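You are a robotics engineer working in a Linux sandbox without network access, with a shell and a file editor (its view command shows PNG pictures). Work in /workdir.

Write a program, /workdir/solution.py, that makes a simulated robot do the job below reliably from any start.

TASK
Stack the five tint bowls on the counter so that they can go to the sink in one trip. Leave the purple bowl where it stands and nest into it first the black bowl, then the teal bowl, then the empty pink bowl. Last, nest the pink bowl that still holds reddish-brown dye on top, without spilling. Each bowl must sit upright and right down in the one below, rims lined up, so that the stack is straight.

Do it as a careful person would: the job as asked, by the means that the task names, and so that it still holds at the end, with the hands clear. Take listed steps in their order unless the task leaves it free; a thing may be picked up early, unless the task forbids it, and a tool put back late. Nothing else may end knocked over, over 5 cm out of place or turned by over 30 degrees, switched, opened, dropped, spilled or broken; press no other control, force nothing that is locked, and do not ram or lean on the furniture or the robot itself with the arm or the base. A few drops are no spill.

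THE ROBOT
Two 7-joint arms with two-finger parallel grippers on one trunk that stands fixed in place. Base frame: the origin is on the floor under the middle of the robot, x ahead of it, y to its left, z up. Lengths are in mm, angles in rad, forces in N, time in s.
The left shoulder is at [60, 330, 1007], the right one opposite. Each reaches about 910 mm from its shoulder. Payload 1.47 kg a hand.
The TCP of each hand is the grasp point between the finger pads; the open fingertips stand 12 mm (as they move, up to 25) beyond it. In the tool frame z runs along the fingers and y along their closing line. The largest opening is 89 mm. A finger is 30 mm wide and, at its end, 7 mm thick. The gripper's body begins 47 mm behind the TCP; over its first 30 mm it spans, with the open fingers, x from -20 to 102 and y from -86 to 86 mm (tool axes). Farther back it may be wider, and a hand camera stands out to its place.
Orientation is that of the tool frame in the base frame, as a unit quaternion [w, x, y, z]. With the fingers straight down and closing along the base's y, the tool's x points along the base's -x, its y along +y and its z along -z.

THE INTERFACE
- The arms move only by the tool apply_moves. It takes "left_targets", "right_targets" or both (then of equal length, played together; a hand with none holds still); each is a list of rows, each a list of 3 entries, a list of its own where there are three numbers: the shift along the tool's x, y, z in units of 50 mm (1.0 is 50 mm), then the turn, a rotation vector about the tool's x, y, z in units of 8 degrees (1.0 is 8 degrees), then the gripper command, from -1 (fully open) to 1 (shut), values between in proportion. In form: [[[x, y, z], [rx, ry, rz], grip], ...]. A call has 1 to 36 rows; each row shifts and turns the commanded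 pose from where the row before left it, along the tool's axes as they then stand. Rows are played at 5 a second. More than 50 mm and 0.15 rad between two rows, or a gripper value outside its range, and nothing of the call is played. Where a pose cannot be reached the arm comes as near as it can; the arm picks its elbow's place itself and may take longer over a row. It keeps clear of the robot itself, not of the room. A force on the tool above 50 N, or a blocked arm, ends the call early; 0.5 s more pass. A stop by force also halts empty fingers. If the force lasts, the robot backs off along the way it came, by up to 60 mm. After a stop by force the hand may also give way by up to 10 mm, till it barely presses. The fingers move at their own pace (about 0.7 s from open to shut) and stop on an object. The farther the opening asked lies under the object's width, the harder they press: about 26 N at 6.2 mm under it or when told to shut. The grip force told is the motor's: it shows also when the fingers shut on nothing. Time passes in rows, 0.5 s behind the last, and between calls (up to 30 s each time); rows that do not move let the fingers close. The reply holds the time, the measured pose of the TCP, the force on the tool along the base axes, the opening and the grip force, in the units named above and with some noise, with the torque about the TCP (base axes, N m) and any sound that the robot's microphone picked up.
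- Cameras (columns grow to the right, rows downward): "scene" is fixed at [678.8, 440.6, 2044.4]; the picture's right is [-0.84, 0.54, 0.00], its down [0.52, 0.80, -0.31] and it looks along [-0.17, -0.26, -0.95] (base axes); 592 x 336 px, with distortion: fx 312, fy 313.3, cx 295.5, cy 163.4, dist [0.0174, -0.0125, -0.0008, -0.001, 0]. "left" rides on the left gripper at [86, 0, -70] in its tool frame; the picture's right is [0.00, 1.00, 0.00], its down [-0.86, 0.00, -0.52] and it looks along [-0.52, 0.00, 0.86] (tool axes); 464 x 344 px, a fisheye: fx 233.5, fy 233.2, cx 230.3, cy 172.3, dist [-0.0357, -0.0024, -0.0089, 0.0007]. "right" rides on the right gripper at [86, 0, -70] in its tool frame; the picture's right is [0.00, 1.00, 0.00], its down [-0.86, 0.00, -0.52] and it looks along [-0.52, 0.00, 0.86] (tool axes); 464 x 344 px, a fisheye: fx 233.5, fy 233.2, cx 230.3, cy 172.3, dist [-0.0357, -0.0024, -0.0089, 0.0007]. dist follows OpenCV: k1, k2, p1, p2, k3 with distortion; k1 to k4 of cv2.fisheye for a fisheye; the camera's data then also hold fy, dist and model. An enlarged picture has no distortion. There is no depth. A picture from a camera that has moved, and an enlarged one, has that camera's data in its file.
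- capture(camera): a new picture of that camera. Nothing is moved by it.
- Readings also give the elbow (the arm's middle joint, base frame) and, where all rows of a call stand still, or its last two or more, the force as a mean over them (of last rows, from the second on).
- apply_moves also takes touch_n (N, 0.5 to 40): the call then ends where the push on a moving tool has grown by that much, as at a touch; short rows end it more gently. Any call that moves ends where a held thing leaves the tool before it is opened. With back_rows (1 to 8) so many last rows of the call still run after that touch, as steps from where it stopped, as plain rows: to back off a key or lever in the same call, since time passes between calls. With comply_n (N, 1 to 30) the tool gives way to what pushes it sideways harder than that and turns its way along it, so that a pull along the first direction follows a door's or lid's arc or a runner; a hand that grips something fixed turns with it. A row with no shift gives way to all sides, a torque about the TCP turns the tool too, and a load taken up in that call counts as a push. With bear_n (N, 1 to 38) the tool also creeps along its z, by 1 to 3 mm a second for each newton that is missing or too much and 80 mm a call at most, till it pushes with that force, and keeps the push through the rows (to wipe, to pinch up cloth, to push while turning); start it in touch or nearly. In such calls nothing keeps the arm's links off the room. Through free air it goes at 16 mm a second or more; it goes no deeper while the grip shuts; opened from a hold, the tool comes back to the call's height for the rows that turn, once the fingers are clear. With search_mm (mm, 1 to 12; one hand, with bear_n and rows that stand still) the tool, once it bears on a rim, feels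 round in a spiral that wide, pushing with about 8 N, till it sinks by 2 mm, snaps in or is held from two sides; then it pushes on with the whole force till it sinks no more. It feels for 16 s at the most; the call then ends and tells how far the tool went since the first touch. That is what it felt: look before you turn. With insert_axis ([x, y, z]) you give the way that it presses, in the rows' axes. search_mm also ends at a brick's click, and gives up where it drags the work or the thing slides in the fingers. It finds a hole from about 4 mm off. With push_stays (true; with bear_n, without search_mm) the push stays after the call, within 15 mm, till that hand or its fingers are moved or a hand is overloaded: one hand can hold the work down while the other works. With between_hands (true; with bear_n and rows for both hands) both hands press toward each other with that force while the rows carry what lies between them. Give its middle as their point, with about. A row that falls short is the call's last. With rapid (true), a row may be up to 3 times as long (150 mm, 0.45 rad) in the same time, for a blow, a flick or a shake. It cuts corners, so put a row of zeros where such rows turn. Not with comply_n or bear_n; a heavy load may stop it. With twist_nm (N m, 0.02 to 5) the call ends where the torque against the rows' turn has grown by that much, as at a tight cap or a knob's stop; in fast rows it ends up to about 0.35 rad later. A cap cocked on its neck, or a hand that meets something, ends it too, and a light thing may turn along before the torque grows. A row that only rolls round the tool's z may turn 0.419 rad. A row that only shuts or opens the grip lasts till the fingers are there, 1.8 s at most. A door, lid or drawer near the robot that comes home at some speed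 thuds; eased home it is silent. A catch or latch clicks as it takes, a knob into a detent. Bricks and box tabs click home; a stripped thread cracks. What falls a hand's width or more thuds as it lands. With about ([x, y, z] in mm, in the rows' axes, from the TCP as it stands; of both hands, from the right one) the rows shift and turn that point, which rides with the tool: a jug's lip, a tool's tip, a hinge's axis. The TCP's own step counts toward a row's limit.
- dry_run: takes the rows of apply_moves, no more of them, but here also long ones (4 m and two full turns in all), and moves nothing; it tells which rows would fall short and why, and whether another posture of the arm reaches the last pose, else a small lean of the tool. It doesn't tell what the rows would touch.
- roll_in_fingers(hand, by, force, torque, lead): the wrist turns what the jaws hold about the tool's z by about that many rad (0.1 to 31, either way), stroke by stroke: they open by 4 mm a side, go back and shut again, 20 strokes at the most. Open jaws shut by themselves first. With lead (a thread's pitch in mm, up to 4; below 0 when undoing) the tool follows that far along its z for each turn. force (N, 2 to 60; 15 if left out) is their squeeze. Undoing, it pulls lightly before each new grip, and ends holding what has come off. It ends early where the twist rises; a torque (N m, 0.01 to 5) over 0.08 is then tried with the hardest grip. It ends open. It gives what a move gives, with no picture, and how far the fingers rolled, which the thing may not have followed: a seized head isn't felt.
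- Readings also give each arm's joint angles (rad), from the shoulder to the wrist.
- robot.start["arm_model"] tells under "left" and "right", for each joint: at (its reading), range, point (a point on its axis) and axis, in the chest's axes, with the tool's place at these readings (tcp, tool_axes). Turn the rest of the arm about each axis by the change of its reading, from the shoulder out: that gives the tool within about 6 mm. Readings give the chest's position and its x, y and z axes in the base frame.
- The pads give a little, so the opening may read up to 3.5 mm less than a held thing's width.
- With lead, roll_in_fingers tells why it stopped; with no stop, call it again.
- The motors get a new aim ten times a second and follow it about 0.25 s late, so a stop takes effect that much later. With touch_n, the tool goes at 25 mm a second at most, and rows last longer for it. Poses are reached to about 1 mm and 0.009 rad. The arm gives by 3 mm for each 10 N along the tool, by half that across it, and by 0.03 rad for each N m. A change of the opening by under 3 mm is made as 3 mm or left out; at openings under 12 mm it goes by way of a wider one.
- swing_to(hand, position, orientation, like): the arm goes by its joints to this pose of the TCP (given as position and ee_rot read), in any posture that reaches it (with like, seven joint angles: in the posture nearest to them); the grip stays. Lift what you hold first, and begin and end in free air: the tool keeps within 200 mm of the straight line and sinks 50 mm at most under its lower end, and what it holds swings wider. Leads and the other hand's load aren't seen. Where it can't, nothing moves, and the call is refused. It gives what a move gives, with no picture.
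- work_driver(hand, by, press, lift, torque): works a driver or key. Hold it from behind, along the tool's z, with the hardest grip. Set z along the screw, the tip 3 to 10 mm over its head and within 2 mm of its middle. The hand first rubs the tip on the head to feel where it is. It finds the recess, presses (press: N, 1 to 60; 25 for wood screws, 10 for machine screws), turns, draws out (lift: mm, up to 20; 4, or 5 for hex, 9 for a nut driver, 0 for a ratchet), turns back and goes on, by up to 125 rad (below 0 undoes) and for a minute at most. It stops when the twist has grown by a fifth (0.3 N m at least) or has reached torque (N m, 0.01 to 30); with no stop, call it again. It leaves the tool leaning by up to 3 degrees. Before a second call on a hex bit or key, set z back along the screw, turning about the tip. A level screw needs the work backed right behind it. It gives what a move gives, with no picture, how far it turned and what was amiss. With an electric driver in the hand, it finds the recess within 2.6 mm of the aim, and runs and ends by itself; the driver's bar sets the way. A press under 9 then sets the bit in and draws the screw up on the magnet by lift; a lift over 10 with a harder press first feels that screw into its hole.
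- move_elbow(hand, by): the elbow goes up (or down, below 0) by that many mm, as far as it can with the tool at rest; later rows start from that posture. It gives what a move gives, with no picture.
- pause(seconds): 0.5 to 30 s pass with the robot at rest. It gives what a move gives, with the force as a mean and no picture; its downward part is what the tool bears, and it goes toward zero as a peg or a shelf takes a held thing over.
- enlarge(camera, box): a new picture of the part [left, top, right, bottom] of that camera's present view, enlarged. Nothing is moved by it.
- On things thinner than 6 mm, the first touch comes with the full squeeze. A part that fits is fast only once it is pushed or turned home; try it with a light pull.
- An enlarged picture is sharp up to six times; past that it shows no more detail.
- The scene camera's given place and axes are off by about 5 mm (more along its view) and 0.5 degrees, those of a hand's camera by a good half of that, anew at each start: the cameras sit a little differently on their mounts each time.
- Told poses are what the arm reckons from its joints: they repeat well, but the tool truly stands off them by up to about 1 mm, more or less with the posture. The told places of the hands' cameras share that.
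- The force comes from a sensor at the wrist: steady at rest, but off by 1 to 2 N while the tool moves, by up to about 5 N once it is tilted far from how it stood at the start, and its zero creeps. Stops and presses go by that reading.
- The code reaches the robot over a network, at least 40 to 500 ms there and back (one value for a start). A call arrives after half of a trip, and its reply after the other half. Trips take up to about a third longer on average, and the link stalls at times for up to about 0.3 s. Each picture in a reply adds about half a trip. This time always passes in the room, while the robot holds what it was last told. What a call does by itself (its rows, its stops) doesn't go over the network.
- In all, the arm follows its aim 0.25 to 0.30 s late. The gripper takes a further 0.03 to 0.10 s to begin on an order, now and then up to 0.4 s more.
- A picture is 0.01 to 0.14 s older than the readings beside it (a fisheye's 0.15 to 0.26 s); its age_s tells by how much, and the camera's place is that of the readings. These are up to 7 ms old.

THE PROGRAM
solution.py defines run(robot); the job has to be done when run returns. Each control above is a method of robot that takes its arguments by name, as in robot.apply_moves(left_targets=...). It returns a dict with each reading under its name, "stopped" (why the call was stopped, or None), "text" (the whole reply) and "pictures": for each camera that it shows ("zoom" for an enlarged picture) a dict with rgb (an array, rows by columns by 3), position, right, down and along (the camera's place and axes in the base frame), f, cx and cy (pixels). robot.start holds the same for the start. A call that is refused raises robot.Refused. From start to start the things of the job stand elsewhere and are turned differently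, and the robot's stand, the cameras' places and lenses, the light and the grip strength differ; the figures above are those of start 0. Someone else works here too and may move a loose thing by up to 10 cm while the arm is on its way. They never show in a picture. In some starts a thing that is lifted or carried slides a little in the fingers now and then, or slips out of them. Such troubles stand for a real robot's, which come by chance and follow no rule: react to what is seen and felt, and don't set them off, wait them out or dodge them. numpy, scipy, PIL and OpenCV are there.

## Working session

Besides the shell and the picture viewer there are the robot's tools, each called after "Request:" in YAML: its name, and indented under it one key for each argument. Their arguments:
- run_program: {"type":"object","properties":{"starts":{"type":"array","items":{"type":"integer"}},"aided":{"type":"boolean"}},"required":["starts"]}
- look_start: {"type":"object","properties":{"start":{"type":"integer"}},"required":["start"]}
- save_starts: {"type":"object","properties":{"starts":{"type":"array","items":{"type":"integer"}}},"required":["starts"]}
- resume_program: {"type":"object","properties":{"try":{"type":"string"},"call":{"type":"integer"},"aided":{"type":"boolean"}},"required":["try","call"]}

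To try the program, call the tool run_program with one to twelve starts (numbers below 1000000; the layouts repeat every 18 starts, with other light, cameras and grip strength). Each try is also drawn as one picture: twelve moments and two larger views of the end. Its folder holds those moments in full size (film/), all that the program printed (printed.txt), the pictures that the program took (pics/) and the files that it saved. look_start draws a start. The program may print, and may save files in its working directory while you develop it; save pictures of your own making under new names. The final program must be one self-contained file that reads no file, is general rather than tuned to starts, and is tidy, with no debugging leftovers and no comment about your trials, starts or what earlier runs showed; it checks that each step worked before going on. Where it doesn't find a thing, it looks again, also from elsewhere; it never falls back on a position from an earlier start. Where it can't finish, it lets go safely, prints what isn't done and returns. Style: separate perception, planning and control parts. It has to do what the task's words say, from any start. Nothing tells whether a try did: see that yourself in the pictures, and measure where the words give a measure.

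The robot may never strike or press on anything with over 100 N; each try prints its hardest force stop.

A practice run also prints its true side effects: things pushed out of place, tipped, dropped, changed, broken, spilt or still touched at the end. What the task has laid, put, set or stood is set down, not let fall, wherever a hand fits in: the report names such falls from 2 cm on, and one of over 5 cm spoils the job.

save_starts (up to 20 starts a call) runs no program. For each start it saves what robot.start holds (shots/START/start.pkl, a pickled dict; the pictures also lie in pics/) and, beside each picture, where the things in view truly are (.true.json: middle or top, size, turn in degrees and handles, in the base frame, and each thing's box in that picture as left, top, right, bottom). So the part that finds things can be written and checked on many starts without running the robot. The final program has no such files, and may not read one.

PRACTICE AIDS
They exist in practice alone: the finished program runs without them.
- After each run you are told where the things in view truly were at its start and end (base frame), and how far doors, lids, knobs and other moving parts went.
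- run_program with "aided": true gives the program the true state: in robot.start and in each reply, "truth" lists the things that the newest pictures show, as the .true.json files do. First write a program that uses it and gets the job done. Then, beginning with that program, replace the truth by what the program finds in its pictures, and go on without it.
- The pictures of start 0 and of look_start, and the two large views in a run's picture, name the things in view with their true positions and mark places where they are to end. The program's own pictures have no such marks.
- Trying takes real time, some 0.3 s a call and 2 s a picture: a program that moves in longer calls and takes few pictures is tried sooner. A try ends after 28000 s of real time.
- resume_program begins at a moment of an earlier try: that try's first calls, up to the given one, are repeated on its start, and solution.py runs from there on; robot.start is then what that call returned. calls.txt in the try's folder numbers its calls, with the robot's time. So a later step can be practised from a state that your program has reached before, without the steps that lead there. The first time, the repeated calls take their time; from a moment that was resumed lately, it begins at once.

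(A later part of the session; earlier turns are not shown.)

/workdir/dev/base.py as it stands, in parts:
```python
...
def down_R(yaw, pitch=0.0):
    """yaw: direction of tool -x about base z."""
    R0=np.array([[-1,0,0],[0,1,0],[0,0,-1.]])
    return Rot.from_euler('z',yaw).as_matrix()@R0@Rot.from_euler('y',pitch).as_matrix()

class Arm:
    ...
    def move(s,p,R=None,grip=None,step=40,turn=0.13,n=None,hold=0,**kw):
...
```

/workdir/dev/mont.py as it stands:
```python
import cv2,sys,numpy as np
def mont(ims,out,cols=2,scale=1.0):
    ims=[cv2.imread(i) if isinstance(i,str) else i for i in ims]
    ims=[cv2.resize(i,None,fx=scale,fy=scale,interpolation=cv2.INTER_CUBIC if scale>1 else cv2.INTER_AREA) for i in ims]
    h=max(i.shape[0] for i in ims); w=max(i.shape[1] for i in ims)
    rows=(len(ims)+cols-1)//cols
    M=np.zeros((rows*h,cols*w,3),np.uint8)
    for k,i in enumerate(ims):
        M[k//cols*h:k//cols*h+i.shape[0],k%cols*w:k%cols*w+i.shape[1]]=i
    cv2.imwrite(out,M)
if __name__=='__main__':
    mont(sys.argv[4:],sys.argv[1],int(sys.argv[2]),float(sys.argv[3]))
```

View /workdir/pics/a.png

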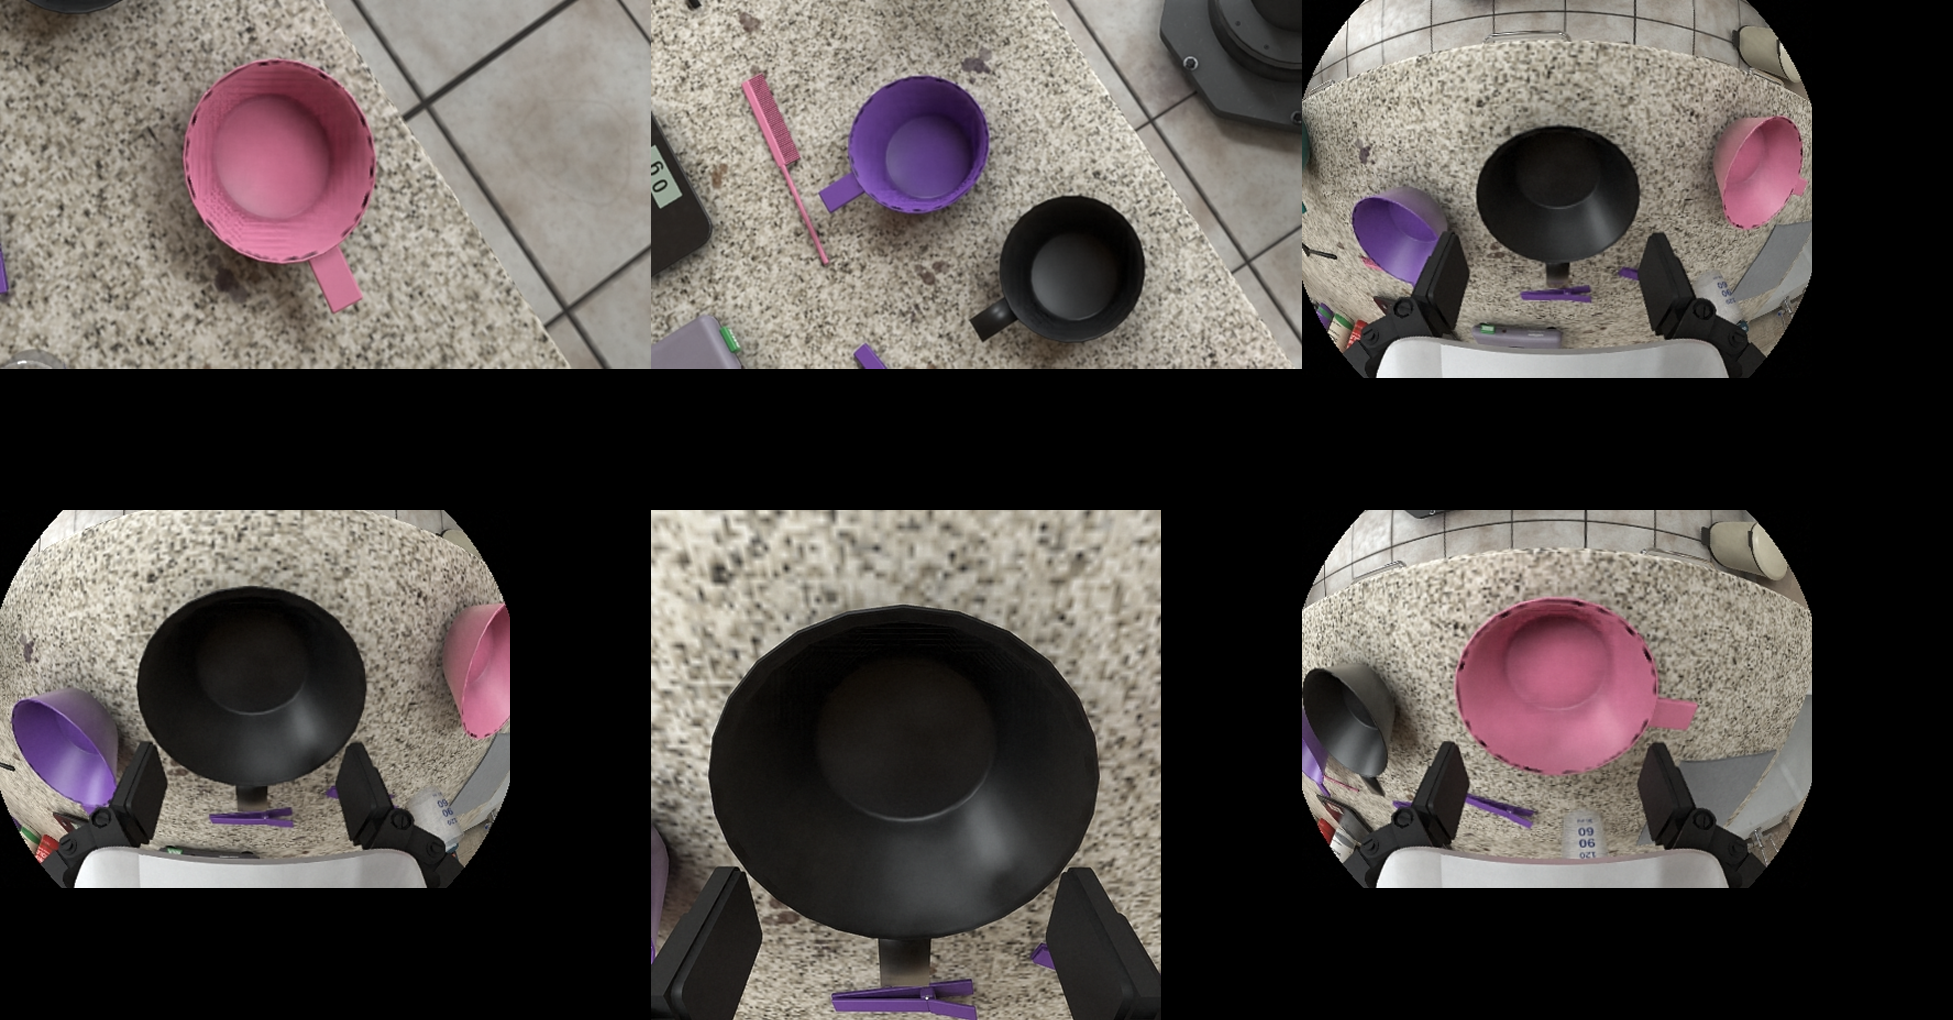

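View /workdir/pics/b.png

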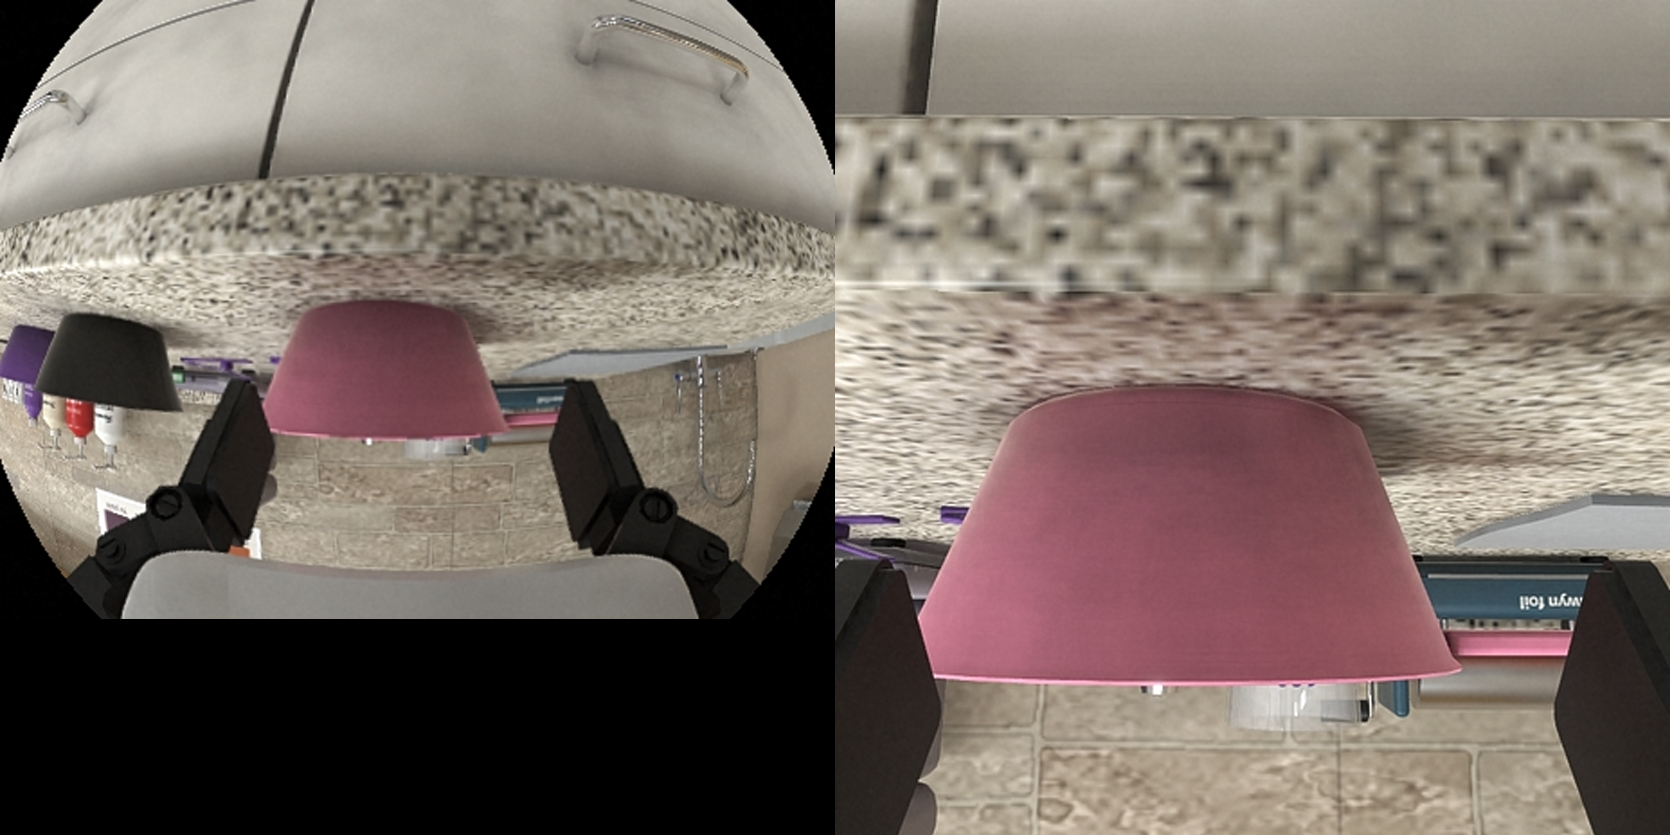

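```bash
cd /workdir; cat > dev/cam.py <<'EOF'
import numpy as np, cv2, json
def load(path):
    d=json.load(open(path[:-4]+'.json')); d['rgb']=cv2.imread(path)[:,:,::-1].copy()
    for k in('position','right','down','along'): d[k]=np.array(d[k],float)
    return d
def project(c,P):
    P=np.asarray(P,float); Q=(P-c['position'])@np.array([c['right'],c['down'],c['along']]).T
    x,y,z=Q[...,0],Q[...,1],Q[...,2]; m=c.get('model'); k=c.get('dist')
    if m=='fisheye':
        r=np.hypot(x,y)+1e-9; t=np.arctan2(r,z); t2=t*t
        s=t*(1+t2*(k[0]+t2*(k[1]+t2*(k[2]+t2*k[3]))))/r; u,v=x*s,y*s
    else:
        u,v=x/z,y/z
        if k is not None:
            r2=u*u+v*v; s=1+r2*(k[0]+r2*(k[1]+r2*k[4]))
            u,v=u*s+2*k[2]*u*v+k[3]*(r2+2*u*u), v*s+k[2]*(r2+2*v*v)+2*k[3]*u*v
    return np.stack([u*c['f']+c['cx'],v*c.get('fy',c['f'])+c['cy']],-1)
def ray(c,uv):
    u=(uv[0]-c['cx'])/c['f']; v=(uv[1]-c['cy'])/c.get('fy',c['f'])
    d=u*c['right']+v*c['down']+c['along']; return d/np.linalg.norm(d)
EOF
python3 - <<'EOF'
import sys; sys.path.insert(0,'dev')
from cam import *
c=load('runs/002_start0/pics/015_zoom.png'); print({k:v for k,v in c.items() if k!='rgb'})
im=c['rgb'].astype(int); m=(im[...,0]-im[...,1]>35)
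C=np.array([599,523.])
for v in range(214,384,6):
    xs=np.nonzero(m[v,30:350])[0]+30
    if len(xs)<5: continue
    out=[]
    for u in (xs.min()-.5,xs.max()+.5):
        d=ray(c,(u,v)); o=c['position']; t=(C-o[:2])@d[:2]/(d[:2]@d[:2]); p=o+t*d
        out.append((round(np.linalg.norm(p[:2]-C),1),round(p[2]-905,1)))
    print(v,[(float(a),float(b)) for a,b in out])
col=np.nonzero(m[330:400,375])[0]+330
for v in (col.min()-.5,col.max()+.5):
    d=ray(c,(375,v)); 
    for X in (598,620):
        t=(X-o[0])/d[0]; print(X,o+t*d-[0,0,905])
c=load('runs/002_start0/pics/010_left.png')
xs,ys=np.meshgrid(np.arange(-100,100,.25),np.arange(-100,130,.25),indexing='ij')
for z in (958,966):
    uv=project(c,np.stack([xs+599,ys+523,xs*0+z],-1)).astype(np.float32)
    cv2.imwrite(f'pics/o{z}.png',cv2.remap(c['rgb'][:,:,::-1],uv[...,0],uv[...,1],cv2.INTER_CUBIC))
EOF
python3 dev/mont.py pics/a.png 2 0.8 pics/o958.png pics/o966.png
```

```text
{'position': array([379.9, 540.1, 951.8]), 'right': array([ 4.0e-04,  1.0e+00, -3.5e-03]), 'down': array([0.2406, 0.0033, 0.9706]), 'along': array([ 0.9706, -0.0011, -0.2406]), 'f': 480.8, 'cx': 232.6, 'cy': 225.0, 'age_s': 0.177}
220 [(30.0, -8.1), (20.6, -9.9)]
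226 [(39.1, -4.4), (34.5, -6.4)]
232 [(43.2, -1.2), (40.0, -3.2)]
238 [(44.8, 1.7), (43.6, -0.2)]
244 [(45.4, 4.4), (44.8, 2.7)]
250 [(46.9, 7.3), (45.7, 5.5)]
256 [(48.0, 10.0), (46.5, 8.3)]
262 [(49.0, 12.7), (46.8, 11.0)]
268 [(50.0, 15.4), (48.1, 13.8)]
274 [(51.0, 18.1), (49.3, 16.5)]
280 [(52.1, 20.7), (50.1, 19.2)]
286 [(53.1, 23.3), (50.9, 21.9)]
292 [(54.1, 25.9), (52.5, 24.6)]
298 [(55.0, 28.4), (53.3, 27.2)]
304 [(56.0, 30.9), (54.5, 29.8)]
310 [(57.0, 33.4), (55.2, 32.4)]
316 [(57.9, 35.9), (56.4, 35.0)]
322 [(58.5, 38.3), (57.1, 37.5)]
328 [(59.4, 40.7), (57.8, 40.0)]
334 [(60.3, 43.1), (59.0, 42.5)]
340 [(61.3, 45.4), (59.7, 45.0)]
346 [(61.4, 47.8), (60.8, 47.4)]
352 [(60.5, 50.1), (66.7, 49.7)]
358 [(59.5, 52.4), (66.6, 52.1)]
364 [(58.9, 54.7), (66.5, 54.5)]
370 [(58.0, 57.0), (66.0, 56.8)]
376 [(57.0, 59.3), (58.2, 59.4)]
598 [598.         602.57873646  48.84665528]
620 [620.         608.88103908  49.05310377]
598 [598.         602.03620926  56.85210755]
620 [620.         608.28378653  57.8660753 ]
```

View /workdir/pics/a.png

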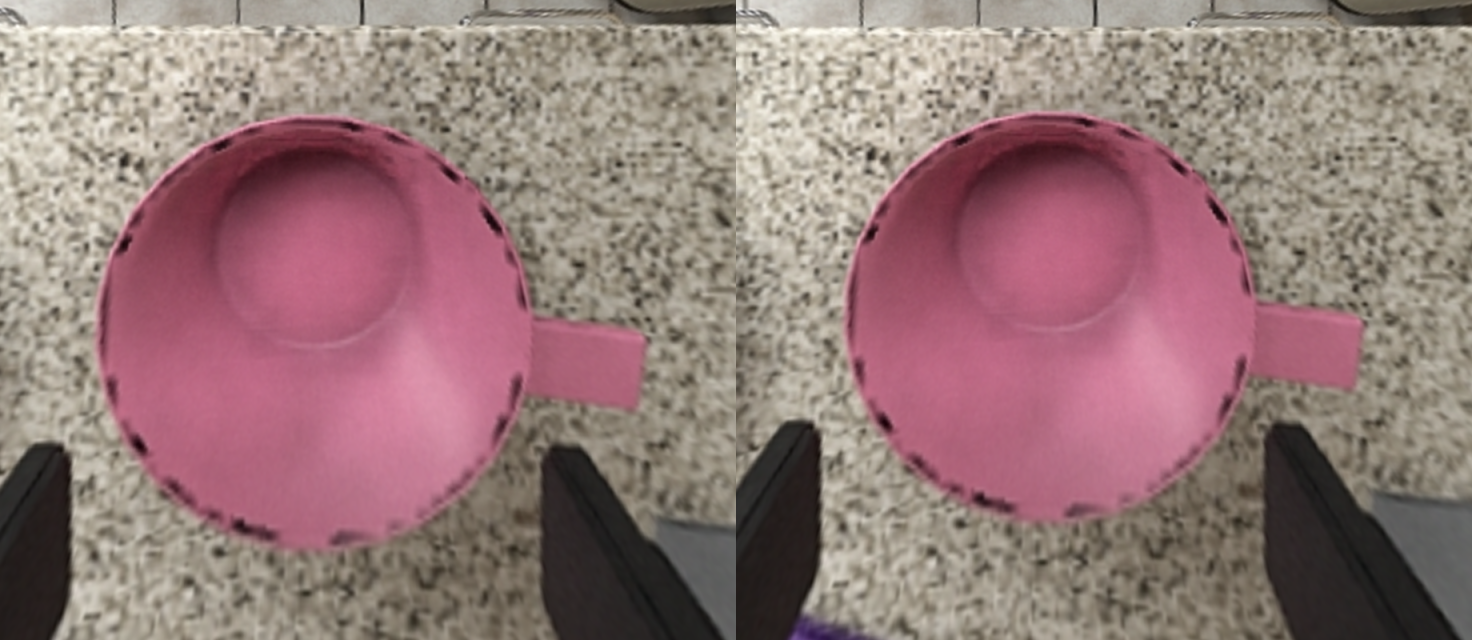

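```bash
cd /workdir; cat dev/base.py > solution.py; cat >> solution.py <<'EOF'

def show(robot,tag):
    r=robot.capture(camera='scene')
    print(tag,[(t['name'][:6],t['centre'],t['yaw'],t['tilt'],t['foot_top_z']) for t in r['truth'] if 'centre' in t and 'bowl' in t['name']])
def run(robot):
    L=Arm(robot,'left')
    # fingertip length by touching the counter
    L.move([540,400,1100],down_R(np.radians(90)))
    for g in (-1,0,0.45,0.9):
        L.move([540,420,1000],grip=g,hold=5)
        L.move([540,420,945])
        r=L.move([540,420,905],touch_n=3,step=2)
        print('TIP',g,r['left_finger_gap'],r['left_position'][2]-905)
        L.move([540,420,1000])
    L.move([540,420,1050],grip=-0.2)
    L.move([715,304,1030],down_R(np.radians(10)))
    L.move([715,304,1010],down_R(np.radians(0)))
    robot.capture(camera='left')
    L.move([715,304,972],down_R(np.radians(0)))
    robot.capture(camera='left')
    L.move(L.p,grip=1,hold=5); show(robot,'grip')
    robot.capture(camera='left')
    L.move([700,304,1060]); show(robot,'lift')
    print(robot.pause(seconds=1)['text'])
    robot.capture(camera='left')
    c=np.array([690,124.])
    for a in (45,90,135,160):
        a=np.radians(a)
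        L.move([*(np.array([620,280])+85*np.array([np.cos(a),np.sin(a)])),1060],down_R(a))
    show(robot,'turned')
    L.move([*(c+85*np.array([np.cos(a),np.sin(a)])),1060],down_R(a))
    robot.capture(camera='left')
    p=np.array([*(c+85*np.array([np.cos(a),np.sin(a)])),1000])
    L.move(p,down_R(a)); show(robot,'above')
    robot.capture(camera='left')
    p[2]=972
    L.move(p,down_R(a),touch_n=3,step=2); show(robot,'touch')
    robot.capture(camera='left')
    L.move(L.p,grip=0,hold=5); show(robot,'open')
    L.move(L.p+[0,0,70]); show(robot,'up')
    robot.capture(camera='left')
    L.move([560,124,1060],down_R(np.radians(90)),grip=-1)
    L.move([560,124,1060],down_R(np.radians(20)))
    L.move([560,124,990],down_R(np.radians(10),np.radians(-45)))
    r=robot.capture(camera='left')
    r=robot.enlarge(camera='left',box=[130,100,330,250])
EOF
```

```text
(no output)
```

Request:
run_program:
  starts: [0]
  aided: true

```text
start 0: the program ran to its end; ended at 71 s after 53 calls; force stops 0; side effects: none; picture: runs/003_start0/film.png
truly, at the start (base frame, mm): black tint bowl middle [649.0, 304.0, 936.0], turned 0.0 degrees; purple tint bowl top [690.0, 124.0, 909.0], turned 0.0 degrees; teal tint bowl middle [575.0, -101.0, 936.0], turned 14.0 degrees; black bowl top [630.0, 304.0, 909.0], turned 0.0 degrees; pink tint bowl middle [602.0, 541.0, 936.0], turned 82.0 degrees; teal bowl top [557.0, -106.0, 909.0], turned 14.0 degrees; pink tint bowl middle [589.0, -340.0, 936.0], turned 92.0 degrees; pink tint bowl top [599.0, 523.0, 909.0], turned 82.0 degrees
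truly, at the end (base frame, mm): black tint bowl middle [674.0, 130.0, 952.0], turned 160.0 degrees; purple tint bowl top [691.0, 124.0, 909.0], turned 0.0 degrees; teal tint bowl middle [575.0, -101.0, 936.0], turned 14.0 degrees; black bowl top [691.0, 124.0, 925.0], turned 160.0 degrees; pink tint bowl middle [602.0, 541.0, 936.0], turned 82.0 degrees; teal bowl top [557.0, -106.0, 909.0], turned 14.0 degrees; pink tint bowl middle [589.0, -340.0, 936.0], turned 92.0 degrees; pink tint bowl top [599.0, 523.0, 909.0], turned 82.0 degrees; purple tint bowl middle [709.0, 124.0, 936.0], turned 0.0 degrees; pink tail comb middle [810.0, 59.0, 907.0], turned -95.0 degrees; tint drawer middle [688.0, 262.0, 770.0], slid to 0.0 (shut 0.0, open 352.0); first purple clip jaw middle [830.0, 303.0, 917.0], turned to -0.0 degrees (shut 0.0, open 28.0); purple sectioning clip middle [830.0, 302.0, 910.0], turned -80.0 degrees; foil drawer middle [688.0, -163.0, 770.0], slid to 0.0 (shut 0.0, open 352.0); color mixer start button middle [935.0, 180.0, 925.0], slid to -0.0 (shut 0.0, open 3.0); second purple clip jaw middle [800.0, 444.0, 917.0], turned to -0.0 degrees (shut 0.0, open 28.0)
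truly, parts that move: second purple clip jaw turns from 0 (shut) to 28 (open) degrees: -0 at the start, -0 to -0 on the way, -0 at the end; first purple clip jaw turns from 0 (shut) to 28 (open) degrees: -0 at the start, -0 to -0 on the way, -0 at the end; tint drawer slides from 0 (shut) to 352 (open) mm: 0 at the start, 0 to 0 on the way, 0 at the end; top roller drawer slides from 0 (shut) to 352 (open) mm: 0 at the start, 0 to 0 on the way, 0 at the end; color mixer start button slides from 0 (shut) to 3 (open) mm: -0 at the start, -0 to -0 on the way, -0 at the end; color mixer whisk turns from 0 (shut) to 360 (open) degrees: -0 at the start, -0 to -0 on the way, -0 at the end; color scale tare button slides from 0 (shut) to 2 (open) mm: -0 at the start, -0 to -0 on the way, -0 at the end; foil drawer slides from 0 (shut) to 352 (open) mm: 0 at the start, 0 to 0 on the way, 0 at the end
.0, 966.0]), ('pink t', [602.0, 541.0, 936.0], 82.0, 0, [905.0, 966.0]), ('pink t', [589.0, -340.0, 936.0], 92.0, 0, [905.0, 966.0]), ('purple', [709.0, 124.0, 936.0], 0.0, 0, [905.0, 966.0])]
left -> [ 610.1  153.1 1060. ] at [ 610.5  153.4 1060.1] F [-0.5, 0.3, 0.1] T [-0.04, -0.06, 0.0] gap 24.1 25.8 None []
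left -> [ 610.1  153.1 1000. ] at [ 610.3  153.3 1000.6] F [-0.3, 0.1, -0.1] T [0.0, 0.0, -0.01] gap 24.1 26.1 None []
above [('black ', [673.0, 130.0, 964.0], 160.0, 0, [933.0, 995.0]), ('teal t', [575.0, -101.0, 936.0], 14.0, 0, [905.0, 966.0]), ('pink t', [602.0, 541.0, 936.0], 82.0, 0, [905.0, 966.0]), ('pink t', [589.0, -340.0, 936.0], 92.0, 0, [905.0, 966.0]), ('purple', [709.0, 124.0, 936.0], 0.0, 0, [905.0, 966.0])]
left -> [610.1 153.1 972. ] at [610.6 153.4 988.4] F [-0.3, 0.0, 0.7] T [-0.03, -0.07, -0.01] gap 24.1 26.0 stopped in row 9 (left hand): the force on the tool changed by as much as was asked; the commanded pose now lies on the row's line, as far along as the tool got []
touch [('black ', [674.0, 130.0, 952.0], 160.0, 0, [920.0, 983.0]), ('teal t', [575.0, -101.0, 936.0], 14.0, 0, [905.0, 966.0]), ('pink t', [602.0, 541.0, 936.0], 82.0, 0, [905.0, 966.0]), ('pink t', [589.0, -340.0, 936.0], 92.0, 0, [905.0, 966.0]), ('purple', [709.0, 124.0, 936.0], 0.0, 0, [905.0, 966.0])]
left -> [610.6 153.4 988.4] at [610.7 153.3 988.5] F [0.1, 0.1, 0.1] T [-0.02, 0.02, 0.01] gap 44.9 0.0 None []
open [('black ', [674.0, 130.0, 952.0], 160.0, 0, [920.0, 983.0]), ('teal t', [575.0, -101.0, 936.0], 14.0, 0, [905.0, 966.0]), ('pink t', [602.0, 541.0, 936.0], 82.0, 0, [905.0, 966.0]), ('pink t', [589.0, -340.0, 936.0], 92.0, 0, [905.0, 966.0]), ('purple', [709.0, 124.0, 936.0], 0.0, 0, [905.0, 966.0])]
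left -> [ 610.7  153.3 1058.5] at [ 610.2  153.6 1057.1] F [0.0, 0.1, -0.4] T [-0.01, 0.0, 0.0] gap 44.5 0.1 None []
up [('black ', [674.0, 130.0, 952.0], 160.0, 0, [920.0, 983.0]), ('teal t', [575.0, -101.0, 936.0], 14.0, 0, [905.0, 966.0]), ('pink t', [602.0, 541.0, 936.0], 82.0, 0, [905.0, 966.0]), ('pink t', [589.0, -340.0, 936.0], 92.0, 0, [905.0, 966.0]), ('purple', [709.0, 124.0, 936.0], 0.0, 0, [905.0, 966.0])]
left -> [ 560  124 1060] at [ 560.3  124.3 1060.7] F [-0.4, 0.1, 0.1] T [-0.02, -0.06, 0.0] gap 88.8 0.1 None []
left -> [ 560  124 1060] at [ 560.4  124.  1060.2] F [-0.2, 0.0, 0.0] T [-0.01, -0.03, 0.0] gap 88.8 0.2 None []
left -> [560 124 990] at [559.9 123.4 990. ] F [-0.5, 0.0, 0.4] T [-0.03, -0.02, -0.01] gap 88.4 0.1 None []
```

```bash
cd /workdir; grep -E "TIP|^grip|^lift|^left_force|^left_wrist|allow" runs/003_start0/printed.txt | cut -c1-150; ls runs/003_start0/pics | grep -v scene | grep png; python3 dev/mont.py pics/a.png 3 1.2 $(ls runs/003_start0/pics/*.png | grep -v scene | grep -v 000_)
```

```text
TIP -1 88.8 11.899999999999977
TIP 0 44.5 23.600000000000023
TIP 0.45 24.1 25.200000000000045
TIP 0.9 4.4 24.700000000000045
grip [('black ', [648.0, 305.0, 936.0], -1.0, 0, [905.0, 966.0]), ('teal t', [575.0, -101.0, 936.0], 14.0, 0, [905.0, 966.0]), ('pink t', [602.0, 541.
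lift [('black ', [633.0, 305.0, 1023.0], -1.0, 0, [992.0, 1053.0]), ('teal t', [575.0, -101.0, 936.0], 14.0, 0, [905.0, 966.0]), ('pink t', [602.0, 54
left_force: [0.0, 0.1, -0.4]
left_wrist_torque: [-0.02, -0.03, 0.0]
000_left.png
000_right.png
027_left.png
029_left.png
033_left.png
037_left.png
045_left.png
048_left.png
051_left.png
056_left.png
061_left.png
062_zoom.png
```

View /workdir/pics/a.png

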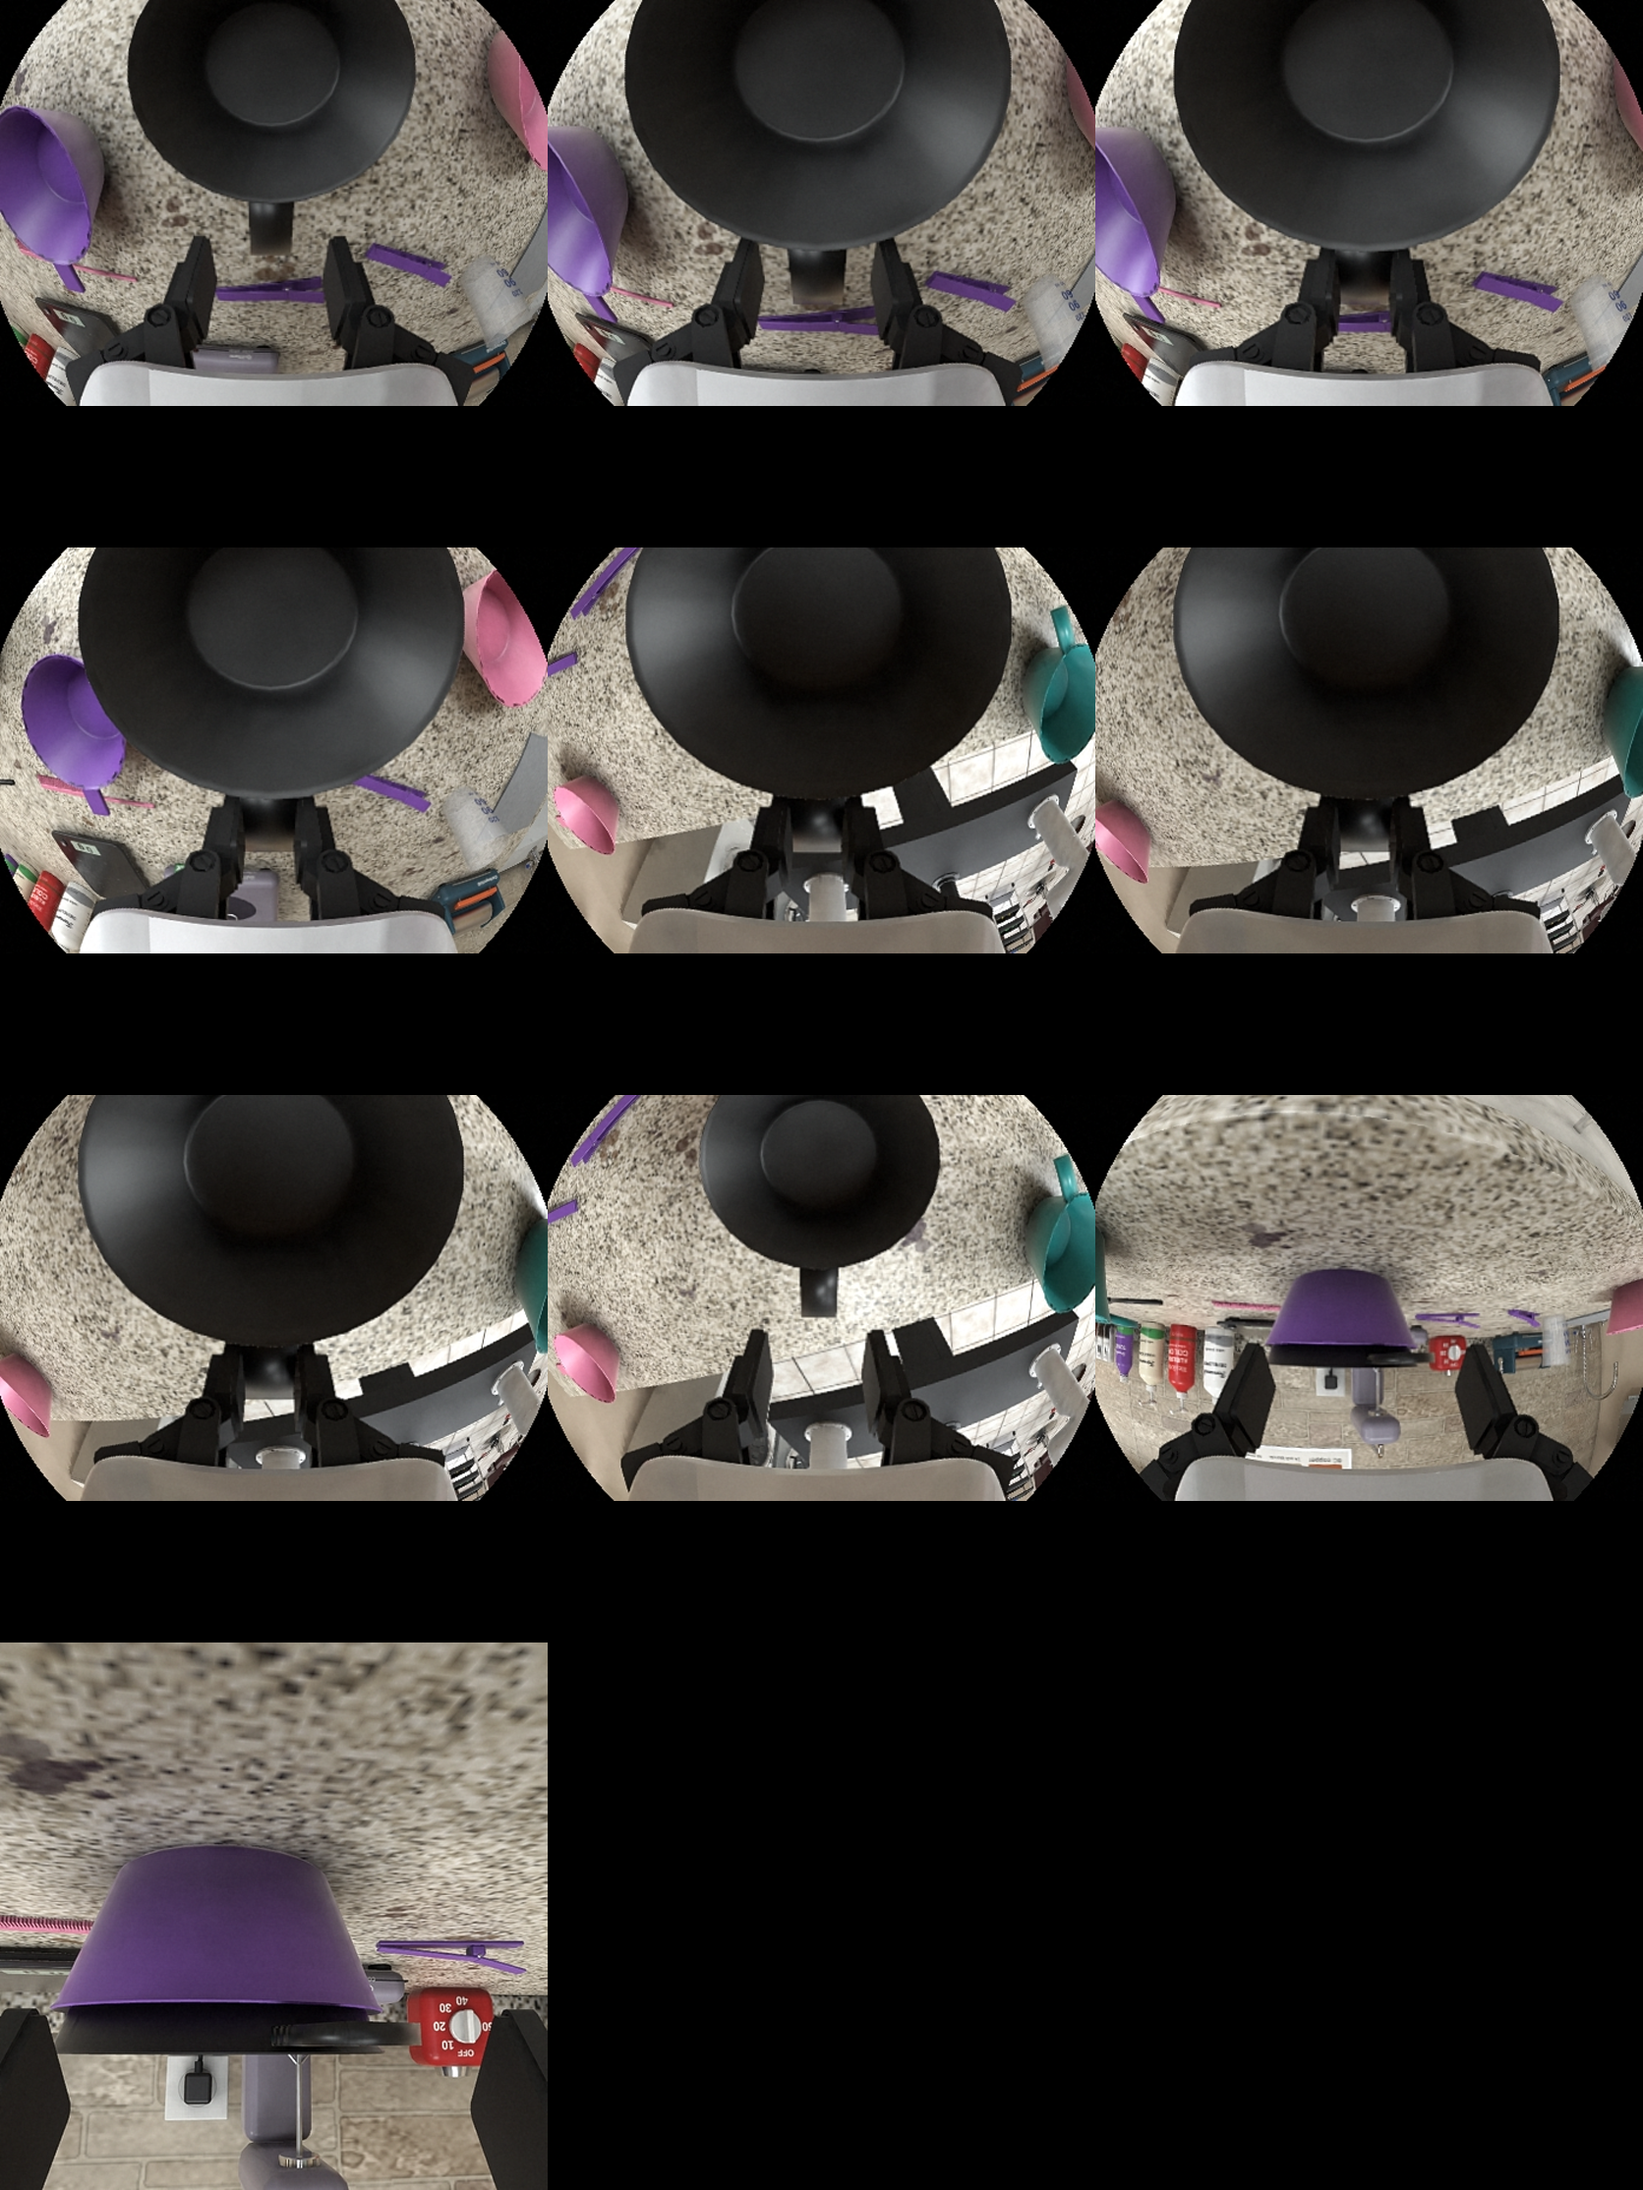

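```bash
cd /workdir; cat > dev/base.py <<'EOF'
import numpy as np, cv2, pickle
from scipy.spatial.transform import Rotation as Rot
Z=np.array([0,0,1.])
def quat_R(q):
    return Rot.from_quat([q[1],q[2],q[3],q[0]]).as_matrix()
def Rz(a): return Rot.from_euler('z',a).as_matrix()
def wrap(a): return (a+np.pi)%(2*np.pi)-np.pi
def unit(a): return np.array([np.cos(a),np.sin(a),0.])
def tool_R(heading,pitch=0.,roll=0.):
    """heading of tool x; pitch>0: fingers lean toward heading; roll about tool x."""
    return Rz(heading)@np.diag([1.,-1,-1])@Rot.from_euler('x',roll).as_matrix()@Rot.from_euler('y',pitch).as_matrix()
class Arm:
    def __init__(s,robot,side):
        s.robot=robot; s.side=side; s.grip=-1.0; s.sh=np.array([60,330. if side=='left' else -330.,1007]); s.read(robot.start)
    def read(s,r):
        s.last=r; s.p=np.array(r[s.side+'_position'],float); s.R=quat_R(r[s.side+'_ee_rot']); s.q=np.array(r[s.side+'_joint angles']); s.gap=r[s.side+'_finger_gap']
    def az(s,p): return np.arctan2(p[1]-s.sh[1],p[0]-s.sh[0])
    def move(s,p,R=None,gap=None,speed=150,rate=0.5,n=None,hold=1,quiet=False,**kw):
        R=s.R if R is None else R; p=np.array(p,float)
        if gap is not None: s.grip=float(np.clip(1-gap/44.4,-1,1))
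        h0=np.arctan2(s.R[1,0],s.R[0,0]); h1=np.arctan2(R[1,0],R[0,0])
        j7=s.q[6]*(1 if s.side=='left' else -1)
        u0=h0+2*np.pi*np.round((s.az(s.p)+j7-h0)/(2*np.pi)); u1=s.az(p)+wrap(h1-s.az(p))
        if abs(wrap(h1-h0))<0.3: u1=u0+wrap(h1-h0)
        A=Rz(-h0)@s.R; B=Rz(-h1)@R; rv=Rot.from_matrix(A.T@B).as_rotvec()
        if n is None: n=max(1,int(np.ceil(1.5*5*max(np.linalg.norm(p-s.p)/speed,np.hypot(u1-u0,np.linalg.norm(rv))/rate))))
        rows=[];pc,Rc=s.p,s.R
        for i in range(1,n+1):
            t=i/n; 
            if 'touch_n' not in kw: t=t*t*(3-2*t)
            pn=s.p+(p-s.p)*t; Rn=Rz(u0+(u1-u0)*t)@A@Rot.from_rotvec(rv*t).as_matrix()
            rows.append([(Rc.T@(pn-pc)/50).tolist(),(Rot.from_matrix(Rc.T@Rn).as_rotvec()/np.radians(8)).tolist(),s.grip]); pc,Rc=pn,Rn
        rows+=[[[0,0,0],[0,0,0],s.grip]]*hold
        for i in range(0,len(rows),36):
            r=s.robot.apply_moves(**{s.side+'_targets':rows[i:i+36]},**kw)
            if r['stopped']: break
        s.read(r)
        e=np.degrees(Rot.from_matrix(s.R.T@R).magnitude())
        if not quiet or r['stopped'] or e>1 or np.linalg.norm(p-s.p)>2: print(s.side,'t',r['clock'],'->',np.round(p,1),'err',np.round(s.p-p,1),round(e,2),'F',r[s.side+'_force'],'T',r[s.side+'_wrist_torque'],'gap',r[s.side+'_finger_gap'],r[s.side+'_gripper_force'],(r['stopped'] or '')[:120],[l for l in r['text'].split('\n') if not l.startswith(('left','right','chest','clock','stopped'))])
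        return r
EOF
cat > dev/aid.py <<'EOF'

KNOWN={}
def truth(robot,cam='scene'):
    r=robot.capture(camera=cam); out={}
    for t in r['truth']:
        if 'centre' in t and t['name'].endswith('tint bowl'):
            c=np.array(t['centre'])-18.5*unit(np.radians(t['yaw'])); n=t['name'].split()[0]
            if n=='pink' and 'dye' in KNOWN and np.linalg.norm(c-KNOWN['dye'][0])<np.linalg.norm(c-KNOWN['pink'][0]): n='dye'
            elif n=='pink' and 'dye' not in KNOWN and c[1]<0: n='dye'
            out[n]=(c,np.radians(t['yaw']),t['tilt'],t['foot_top_z'])
    for t in r['truth']:
        if t['name']=='purple tint bowl' and 'top' in t: out['purple']=(np.array(t['top'])+[0,0,27],np.radians(t['yaw']),0,None)
    for n,v in out.items():
        if n in KNOWN and n!=KNOWN.get('held') and np.linalg.norm(v[0]-KNOWN[n][0])>6: print('!!MOVED',n,KNOWN[n][0],v[0],np.degrees(KNOWN[n][1]),np.degrees(v[1]),r['clock'])
    KNOWN.update(out)
    return out
EOF
cat dev/base.py dev/aid.py > solution.py; cat >> solution.py <<'EOF'
AL=np.radians(20); DEPTH=13
def rim_pose(c,zrim,e,sgn,depth):
    R=tool_R(e+np.pi+sgn*np.pi/2,0,0)
    z=-(np.sin(AL)*unit(e)+np.cos(AL)*Z); x=R[:,0]; R=np.array([x,np.cross(z,x),z]).T
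    rim=np.array([c[0],c[1],zrim])+61.5*unit(e)
    return rim+z*(depth-25),R
def inhand(robot,A,n,tag):
    o=truth(robot,A.side)
    if n in o:
        c,y,t,f=o[n]; print('   ',tag,n,'in tool',np.round(A.R.T@(c-A.p),1),'yaw',round(np.degrees(wrap(y-np.arctan2(A.R[1,0],A.R[0,0])))),'tilt',t,f,'gap',A.gap,'t',A.last['clock'])
    else: print('   ',tag,n,'not seen')
def run(robot):
    arms={s:Arm(robot,s) for s in('left','right')}
    truth(robot)
    for k,(n,side) in enumerate([('black','left'),('teal','right'),('pink','left'),('dye','right')]):
        A=arms[side]; sgn=1 if side=='left' else -1; print('=====',n)
        for it in range(3):
            c,yaw=KNOWN[n][:2]
            e=A.az(c)+np.pi; d=wrap(e-yaw)
            if abs(d)<np.radians(35): e=yaw+np.sign(d)*np.radians(35)
            p,R=rim_pose(c,966,e,sgn,DEPTH)
            if it==0: A.move(p-R[:,2]*110,R,gap=30,quiet=True); truth(robot,side)
            A.move(p-R[:,2]*35,R,gap=30,quiet=True); truth(robot,side)
            if np.linalg.norm(c-KNOWN[n][0])<3: break
        A.move(p,R,speed=60); inhand(robot,A,n,'open')
        KNOWN['held']=n
        A.move(p,R,gap=0,hold=5); inhand(robot,A,n,'shut')
        A.move(p+15*Z,R,quiet=True); inhand(robot,A,n,'lift')
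        h=75+16*k
        A.move(p+h*Z,R); inhand(robot,A,n,'high')
        for f in (.33,.66,1,1):
            s=KNOWN['purple'][0]; e2=A.az(s)+np.pi
            p2,R2=rim_pose(c+(s-c)*f,966+h,e+wrap(e2-e)*f,sgn,DEPTH)
            KNOWN[n]=(c+(s-c)*f+h*Z,)+KNOWN[n][1:]
            A.move(p2,R2,quiet=True); inhand(robot,A,n,'carry'); truth(robot)
        p2,R2=rim_pose(s,966+16*(k+1),e2,sgn,DEPTH)
        A.move(p2+10*Z,R2); inhand(robot,A,n,'near')
        A.move(p2-4*Z,R2,touch_n=2.5,n=12); inhand(robot,A,n,'touch')
        A.move(A.p,R2,gap=20,hold=4); inhand(robot,A,n,'let go')
        A.move(A.p-R2[:,2]*50,R2,quiet=True); inhand(robot,A,n,'away')
        KNOWN['held']=None
        A.move([400,sgn*300,1150],R2,quiet=True)
    print(truth(robot))
EOF
```

```text
(no output)
```

Request:
run_program:
  starts: [0]
  aided: true

```text
start 0: the program ran to its end; ended at 150 s after 136 calls; force stops 0; side effects: none; picture: runs/004_start0/film.png
truly, at the start (base frame, mm): black tint bowl middle [649.0, 304.0, 936.0], turned 0.0 degrees; purple tint bowl top [690.0, 124.0, 909.0], turned 0.0 degrees; teal tint bowl middle [575.0, -101.0, 936.0], turned 14.0 degrees; black bowl top [630.0, 304.0, 909.0], turned 0.0 degrees; pink tint bowl middle [602.0, 541.0, 936.0], turned 82.0 degrees; teal bowl top [557.0, -106.0, 909.0], turned 14.0 degrees; pink tint bowl middle [589.0, -340.0, 936.0], turned 92.0 degrees; pink tint bowl top [599.0, 523.0, 909.0], turned 82.0 degrees
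truly, at the end (base frame, mm): black tint bowl middle [713.0, 118.0, 952.0], turned -13.0 degrees; purple tint bowl top [695.0, 123.0, 909.0], turned 1.0 degrees; teal tint bowl middle [713.0, 130.0, 965.0], turned 22.0 degrees; black bowl top [695.0, 122.0, 925.0], turned -13.0 degrees; pink tint bowl middle [620.0, 463.0, 936.0], turned 74.0 degrees; teal bowl top [695.0, 122.0, 940.0], turned 22.0 degrees; pink tint bowl middle [685.0, 138.0, 981.0], turned 129.0 degrees; pink tint bowl top [615.0, 445.0, 909.0], turned 74.0 degrees; purple tint bowl middle [714.0, 123.0, 936.0], turned 1.0 degrees
truly, parts that move: first purple clip jaw turns from 0 (shut) to 28 (open) degrees: -0 at the start, -0 to -0 on the way, -0 at the end; second purple clip jaw turns from 0 (shut) to 28 (open) degrees: -0 at the start, -0 to -0 on the way, -0 at the end; tint drawer slides from 0 (shut) to 352 (open) mm: 0 at the start, 0 to 0 on the way, 0 at the end; color mixer start button slides from 0 (shut) to 3 (open) mm: -0 at the start, -0 to -0 on the way, -0 at the end; color mixer whisk turns from 0 (shut) to 360 (open) degrees: -0 at the start, -0 to -0 on the way, -0 at the end; foil drawer slides from 0 (shut) to 352 (open) mm: 0 at the start, 0 to 0 on the way, 0 at the end; color scale tare button slides from 0 (shut) to 2 (open) mm: -0 at the start, -0 to -0 on the way, -0 at the end; top roller drawer slides from 0 (shut) to 352 (open) mm: 0 at the start, 0 to 0 on the way, 0 at the end
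7] yaw 2 tilt 0 [905.0, 966.0] gap 20.0 t 110.5
    away pink in tool [ 280.2 -133.6   93.6] yaw 2 tilt 0 [905.0, 966.0] gap 20.0 t 112.0
===== dye
right t 122.2 -> [ 524.1 -355.   977.3] err [ 0.6  0.3 -0.1] 0.21 F [0.3, 0.0, 0.0] T [-0.01, 0.04, 0.0] gap 30.0 0.1  []
    open dye in tool [  0.1 -47.2  60.9] yaw -175 tilt 0 [905.0, 966.0] gap 30.0 t 122.2
right t 124.1 -> [ 524.1 -355.   977.3] err [-0.   0.9  0.2] 0.17 F [0.5, 0.4, 0.4] T [-0.05, 0.0, 0.04] gap 3.2 23.5  []
    shut dye in tool [  3.6 -49.8  61.1] yaw -179 tilt 1 [904.0, 969.0] gap 3.2 t 124.1
    lift dye in tool [  3.4 -48.8  61.5] yaw -179 tilt 2 [916.0, 985.0] gap 3.2 t 125.2
right t 127.2 -> [ 524.1 -355.  1100.3] err [-0.4 -0.4  0. ] 0.37 F [0.5, -0.2, -1.4] T [0.03, 0.1, 0.02] gap 3.2 23.1  []
    high dye in tool [  3.4 -49.   63.3] yaw -179 tilt 2 [1025.0, 1092.0] gap 3.2 t 127.2
    carry dye in tool [  3.9 -48.4  63. ] yaw -179 tilt 2 [1022.0, 1092.0] gap 3.2 t 129.7
    carry dye in tool [  3.3 -48.2  63.1] yaw -179 tilt 2 [1022.0, 1091.0] gap 3.2 t 132.4
    carry dye in tool [  3.3 -47.4  63.1] yaw -180 tilt 2 [1022.0, 1091.0] gap 3.2 t 135.0
    carry dye in tool [  3.6 -48.6  62.9] yaw -179 tilt 2 [1023.0, 1093.0] gap 3.2 t 136.3
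right t 137.9 -> [ 641.6   84.9 1051.3] err [-0.3 -0.8  1.1] 0.28 F [0.1, -0.1, -1.1] T [-0.01, 0.06, 0.01] gap 3.2 23.3  []
    near dye in tool [  3.7 -48.6  62.9] yaw -179 tilt 2 [975.0, 1044.0] gap 3.2 t 137.9
right t 141.2 -> [ 641.6   84.9 1037.3] err [ 0.6  0.2 -0.9] 0.37 F [0.6, 0.2, -1.2] T [-0.03, 0.13, 0.03] gap 3.2 22.7  []
    touch dye in tool [  3.1 -48.5  62.7] yaw -179 tilt 2 [959.0, 1028.0] gap 3.2 t 141.2
right t 142.9 -> [ 642.2   85.1 1036.4] err [-0.1 -0.4  0.2] 0.26 F [0.1, 0.0, -0.3] T [0.02, 0.0, 0.01] gap 20.0 0.0  []
    let go dye in tool [  0.2 -43.8  75.2] yaw -177 tilt 4 [944.0, 1017.0] gap 20.0 t 142.9
    away dye in tool [  0.5 -43.9 125. ] yaw -177 tilt 4 [944.0, 1017.0] gap 20.0 t 144.4
{'black': (array([694.9741538 , 122.16159451, 952.        ]), np.float64(-0.22689280275926285), 0, [920.0, 983.0]), 'teal': (array([695.84709869, 123.06977802, 965.        ]), np.float64(0.3839724354387525), 2, [931.0, 1000.0]), 'pink': (array([614.90070892, 445.21665863, 936.        ]), np.float64(1.2915436464758039), 0, [905.0, 966.0]), 'dye': (array([696.64242723, 123.62279971, 981.        ]), np.float64(2.251474735072685), 4, [944.0, 1017.0]), 'purple': (array([695., 123., 936.]), np.float64(0.017453292519943295), 0, None)}
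```

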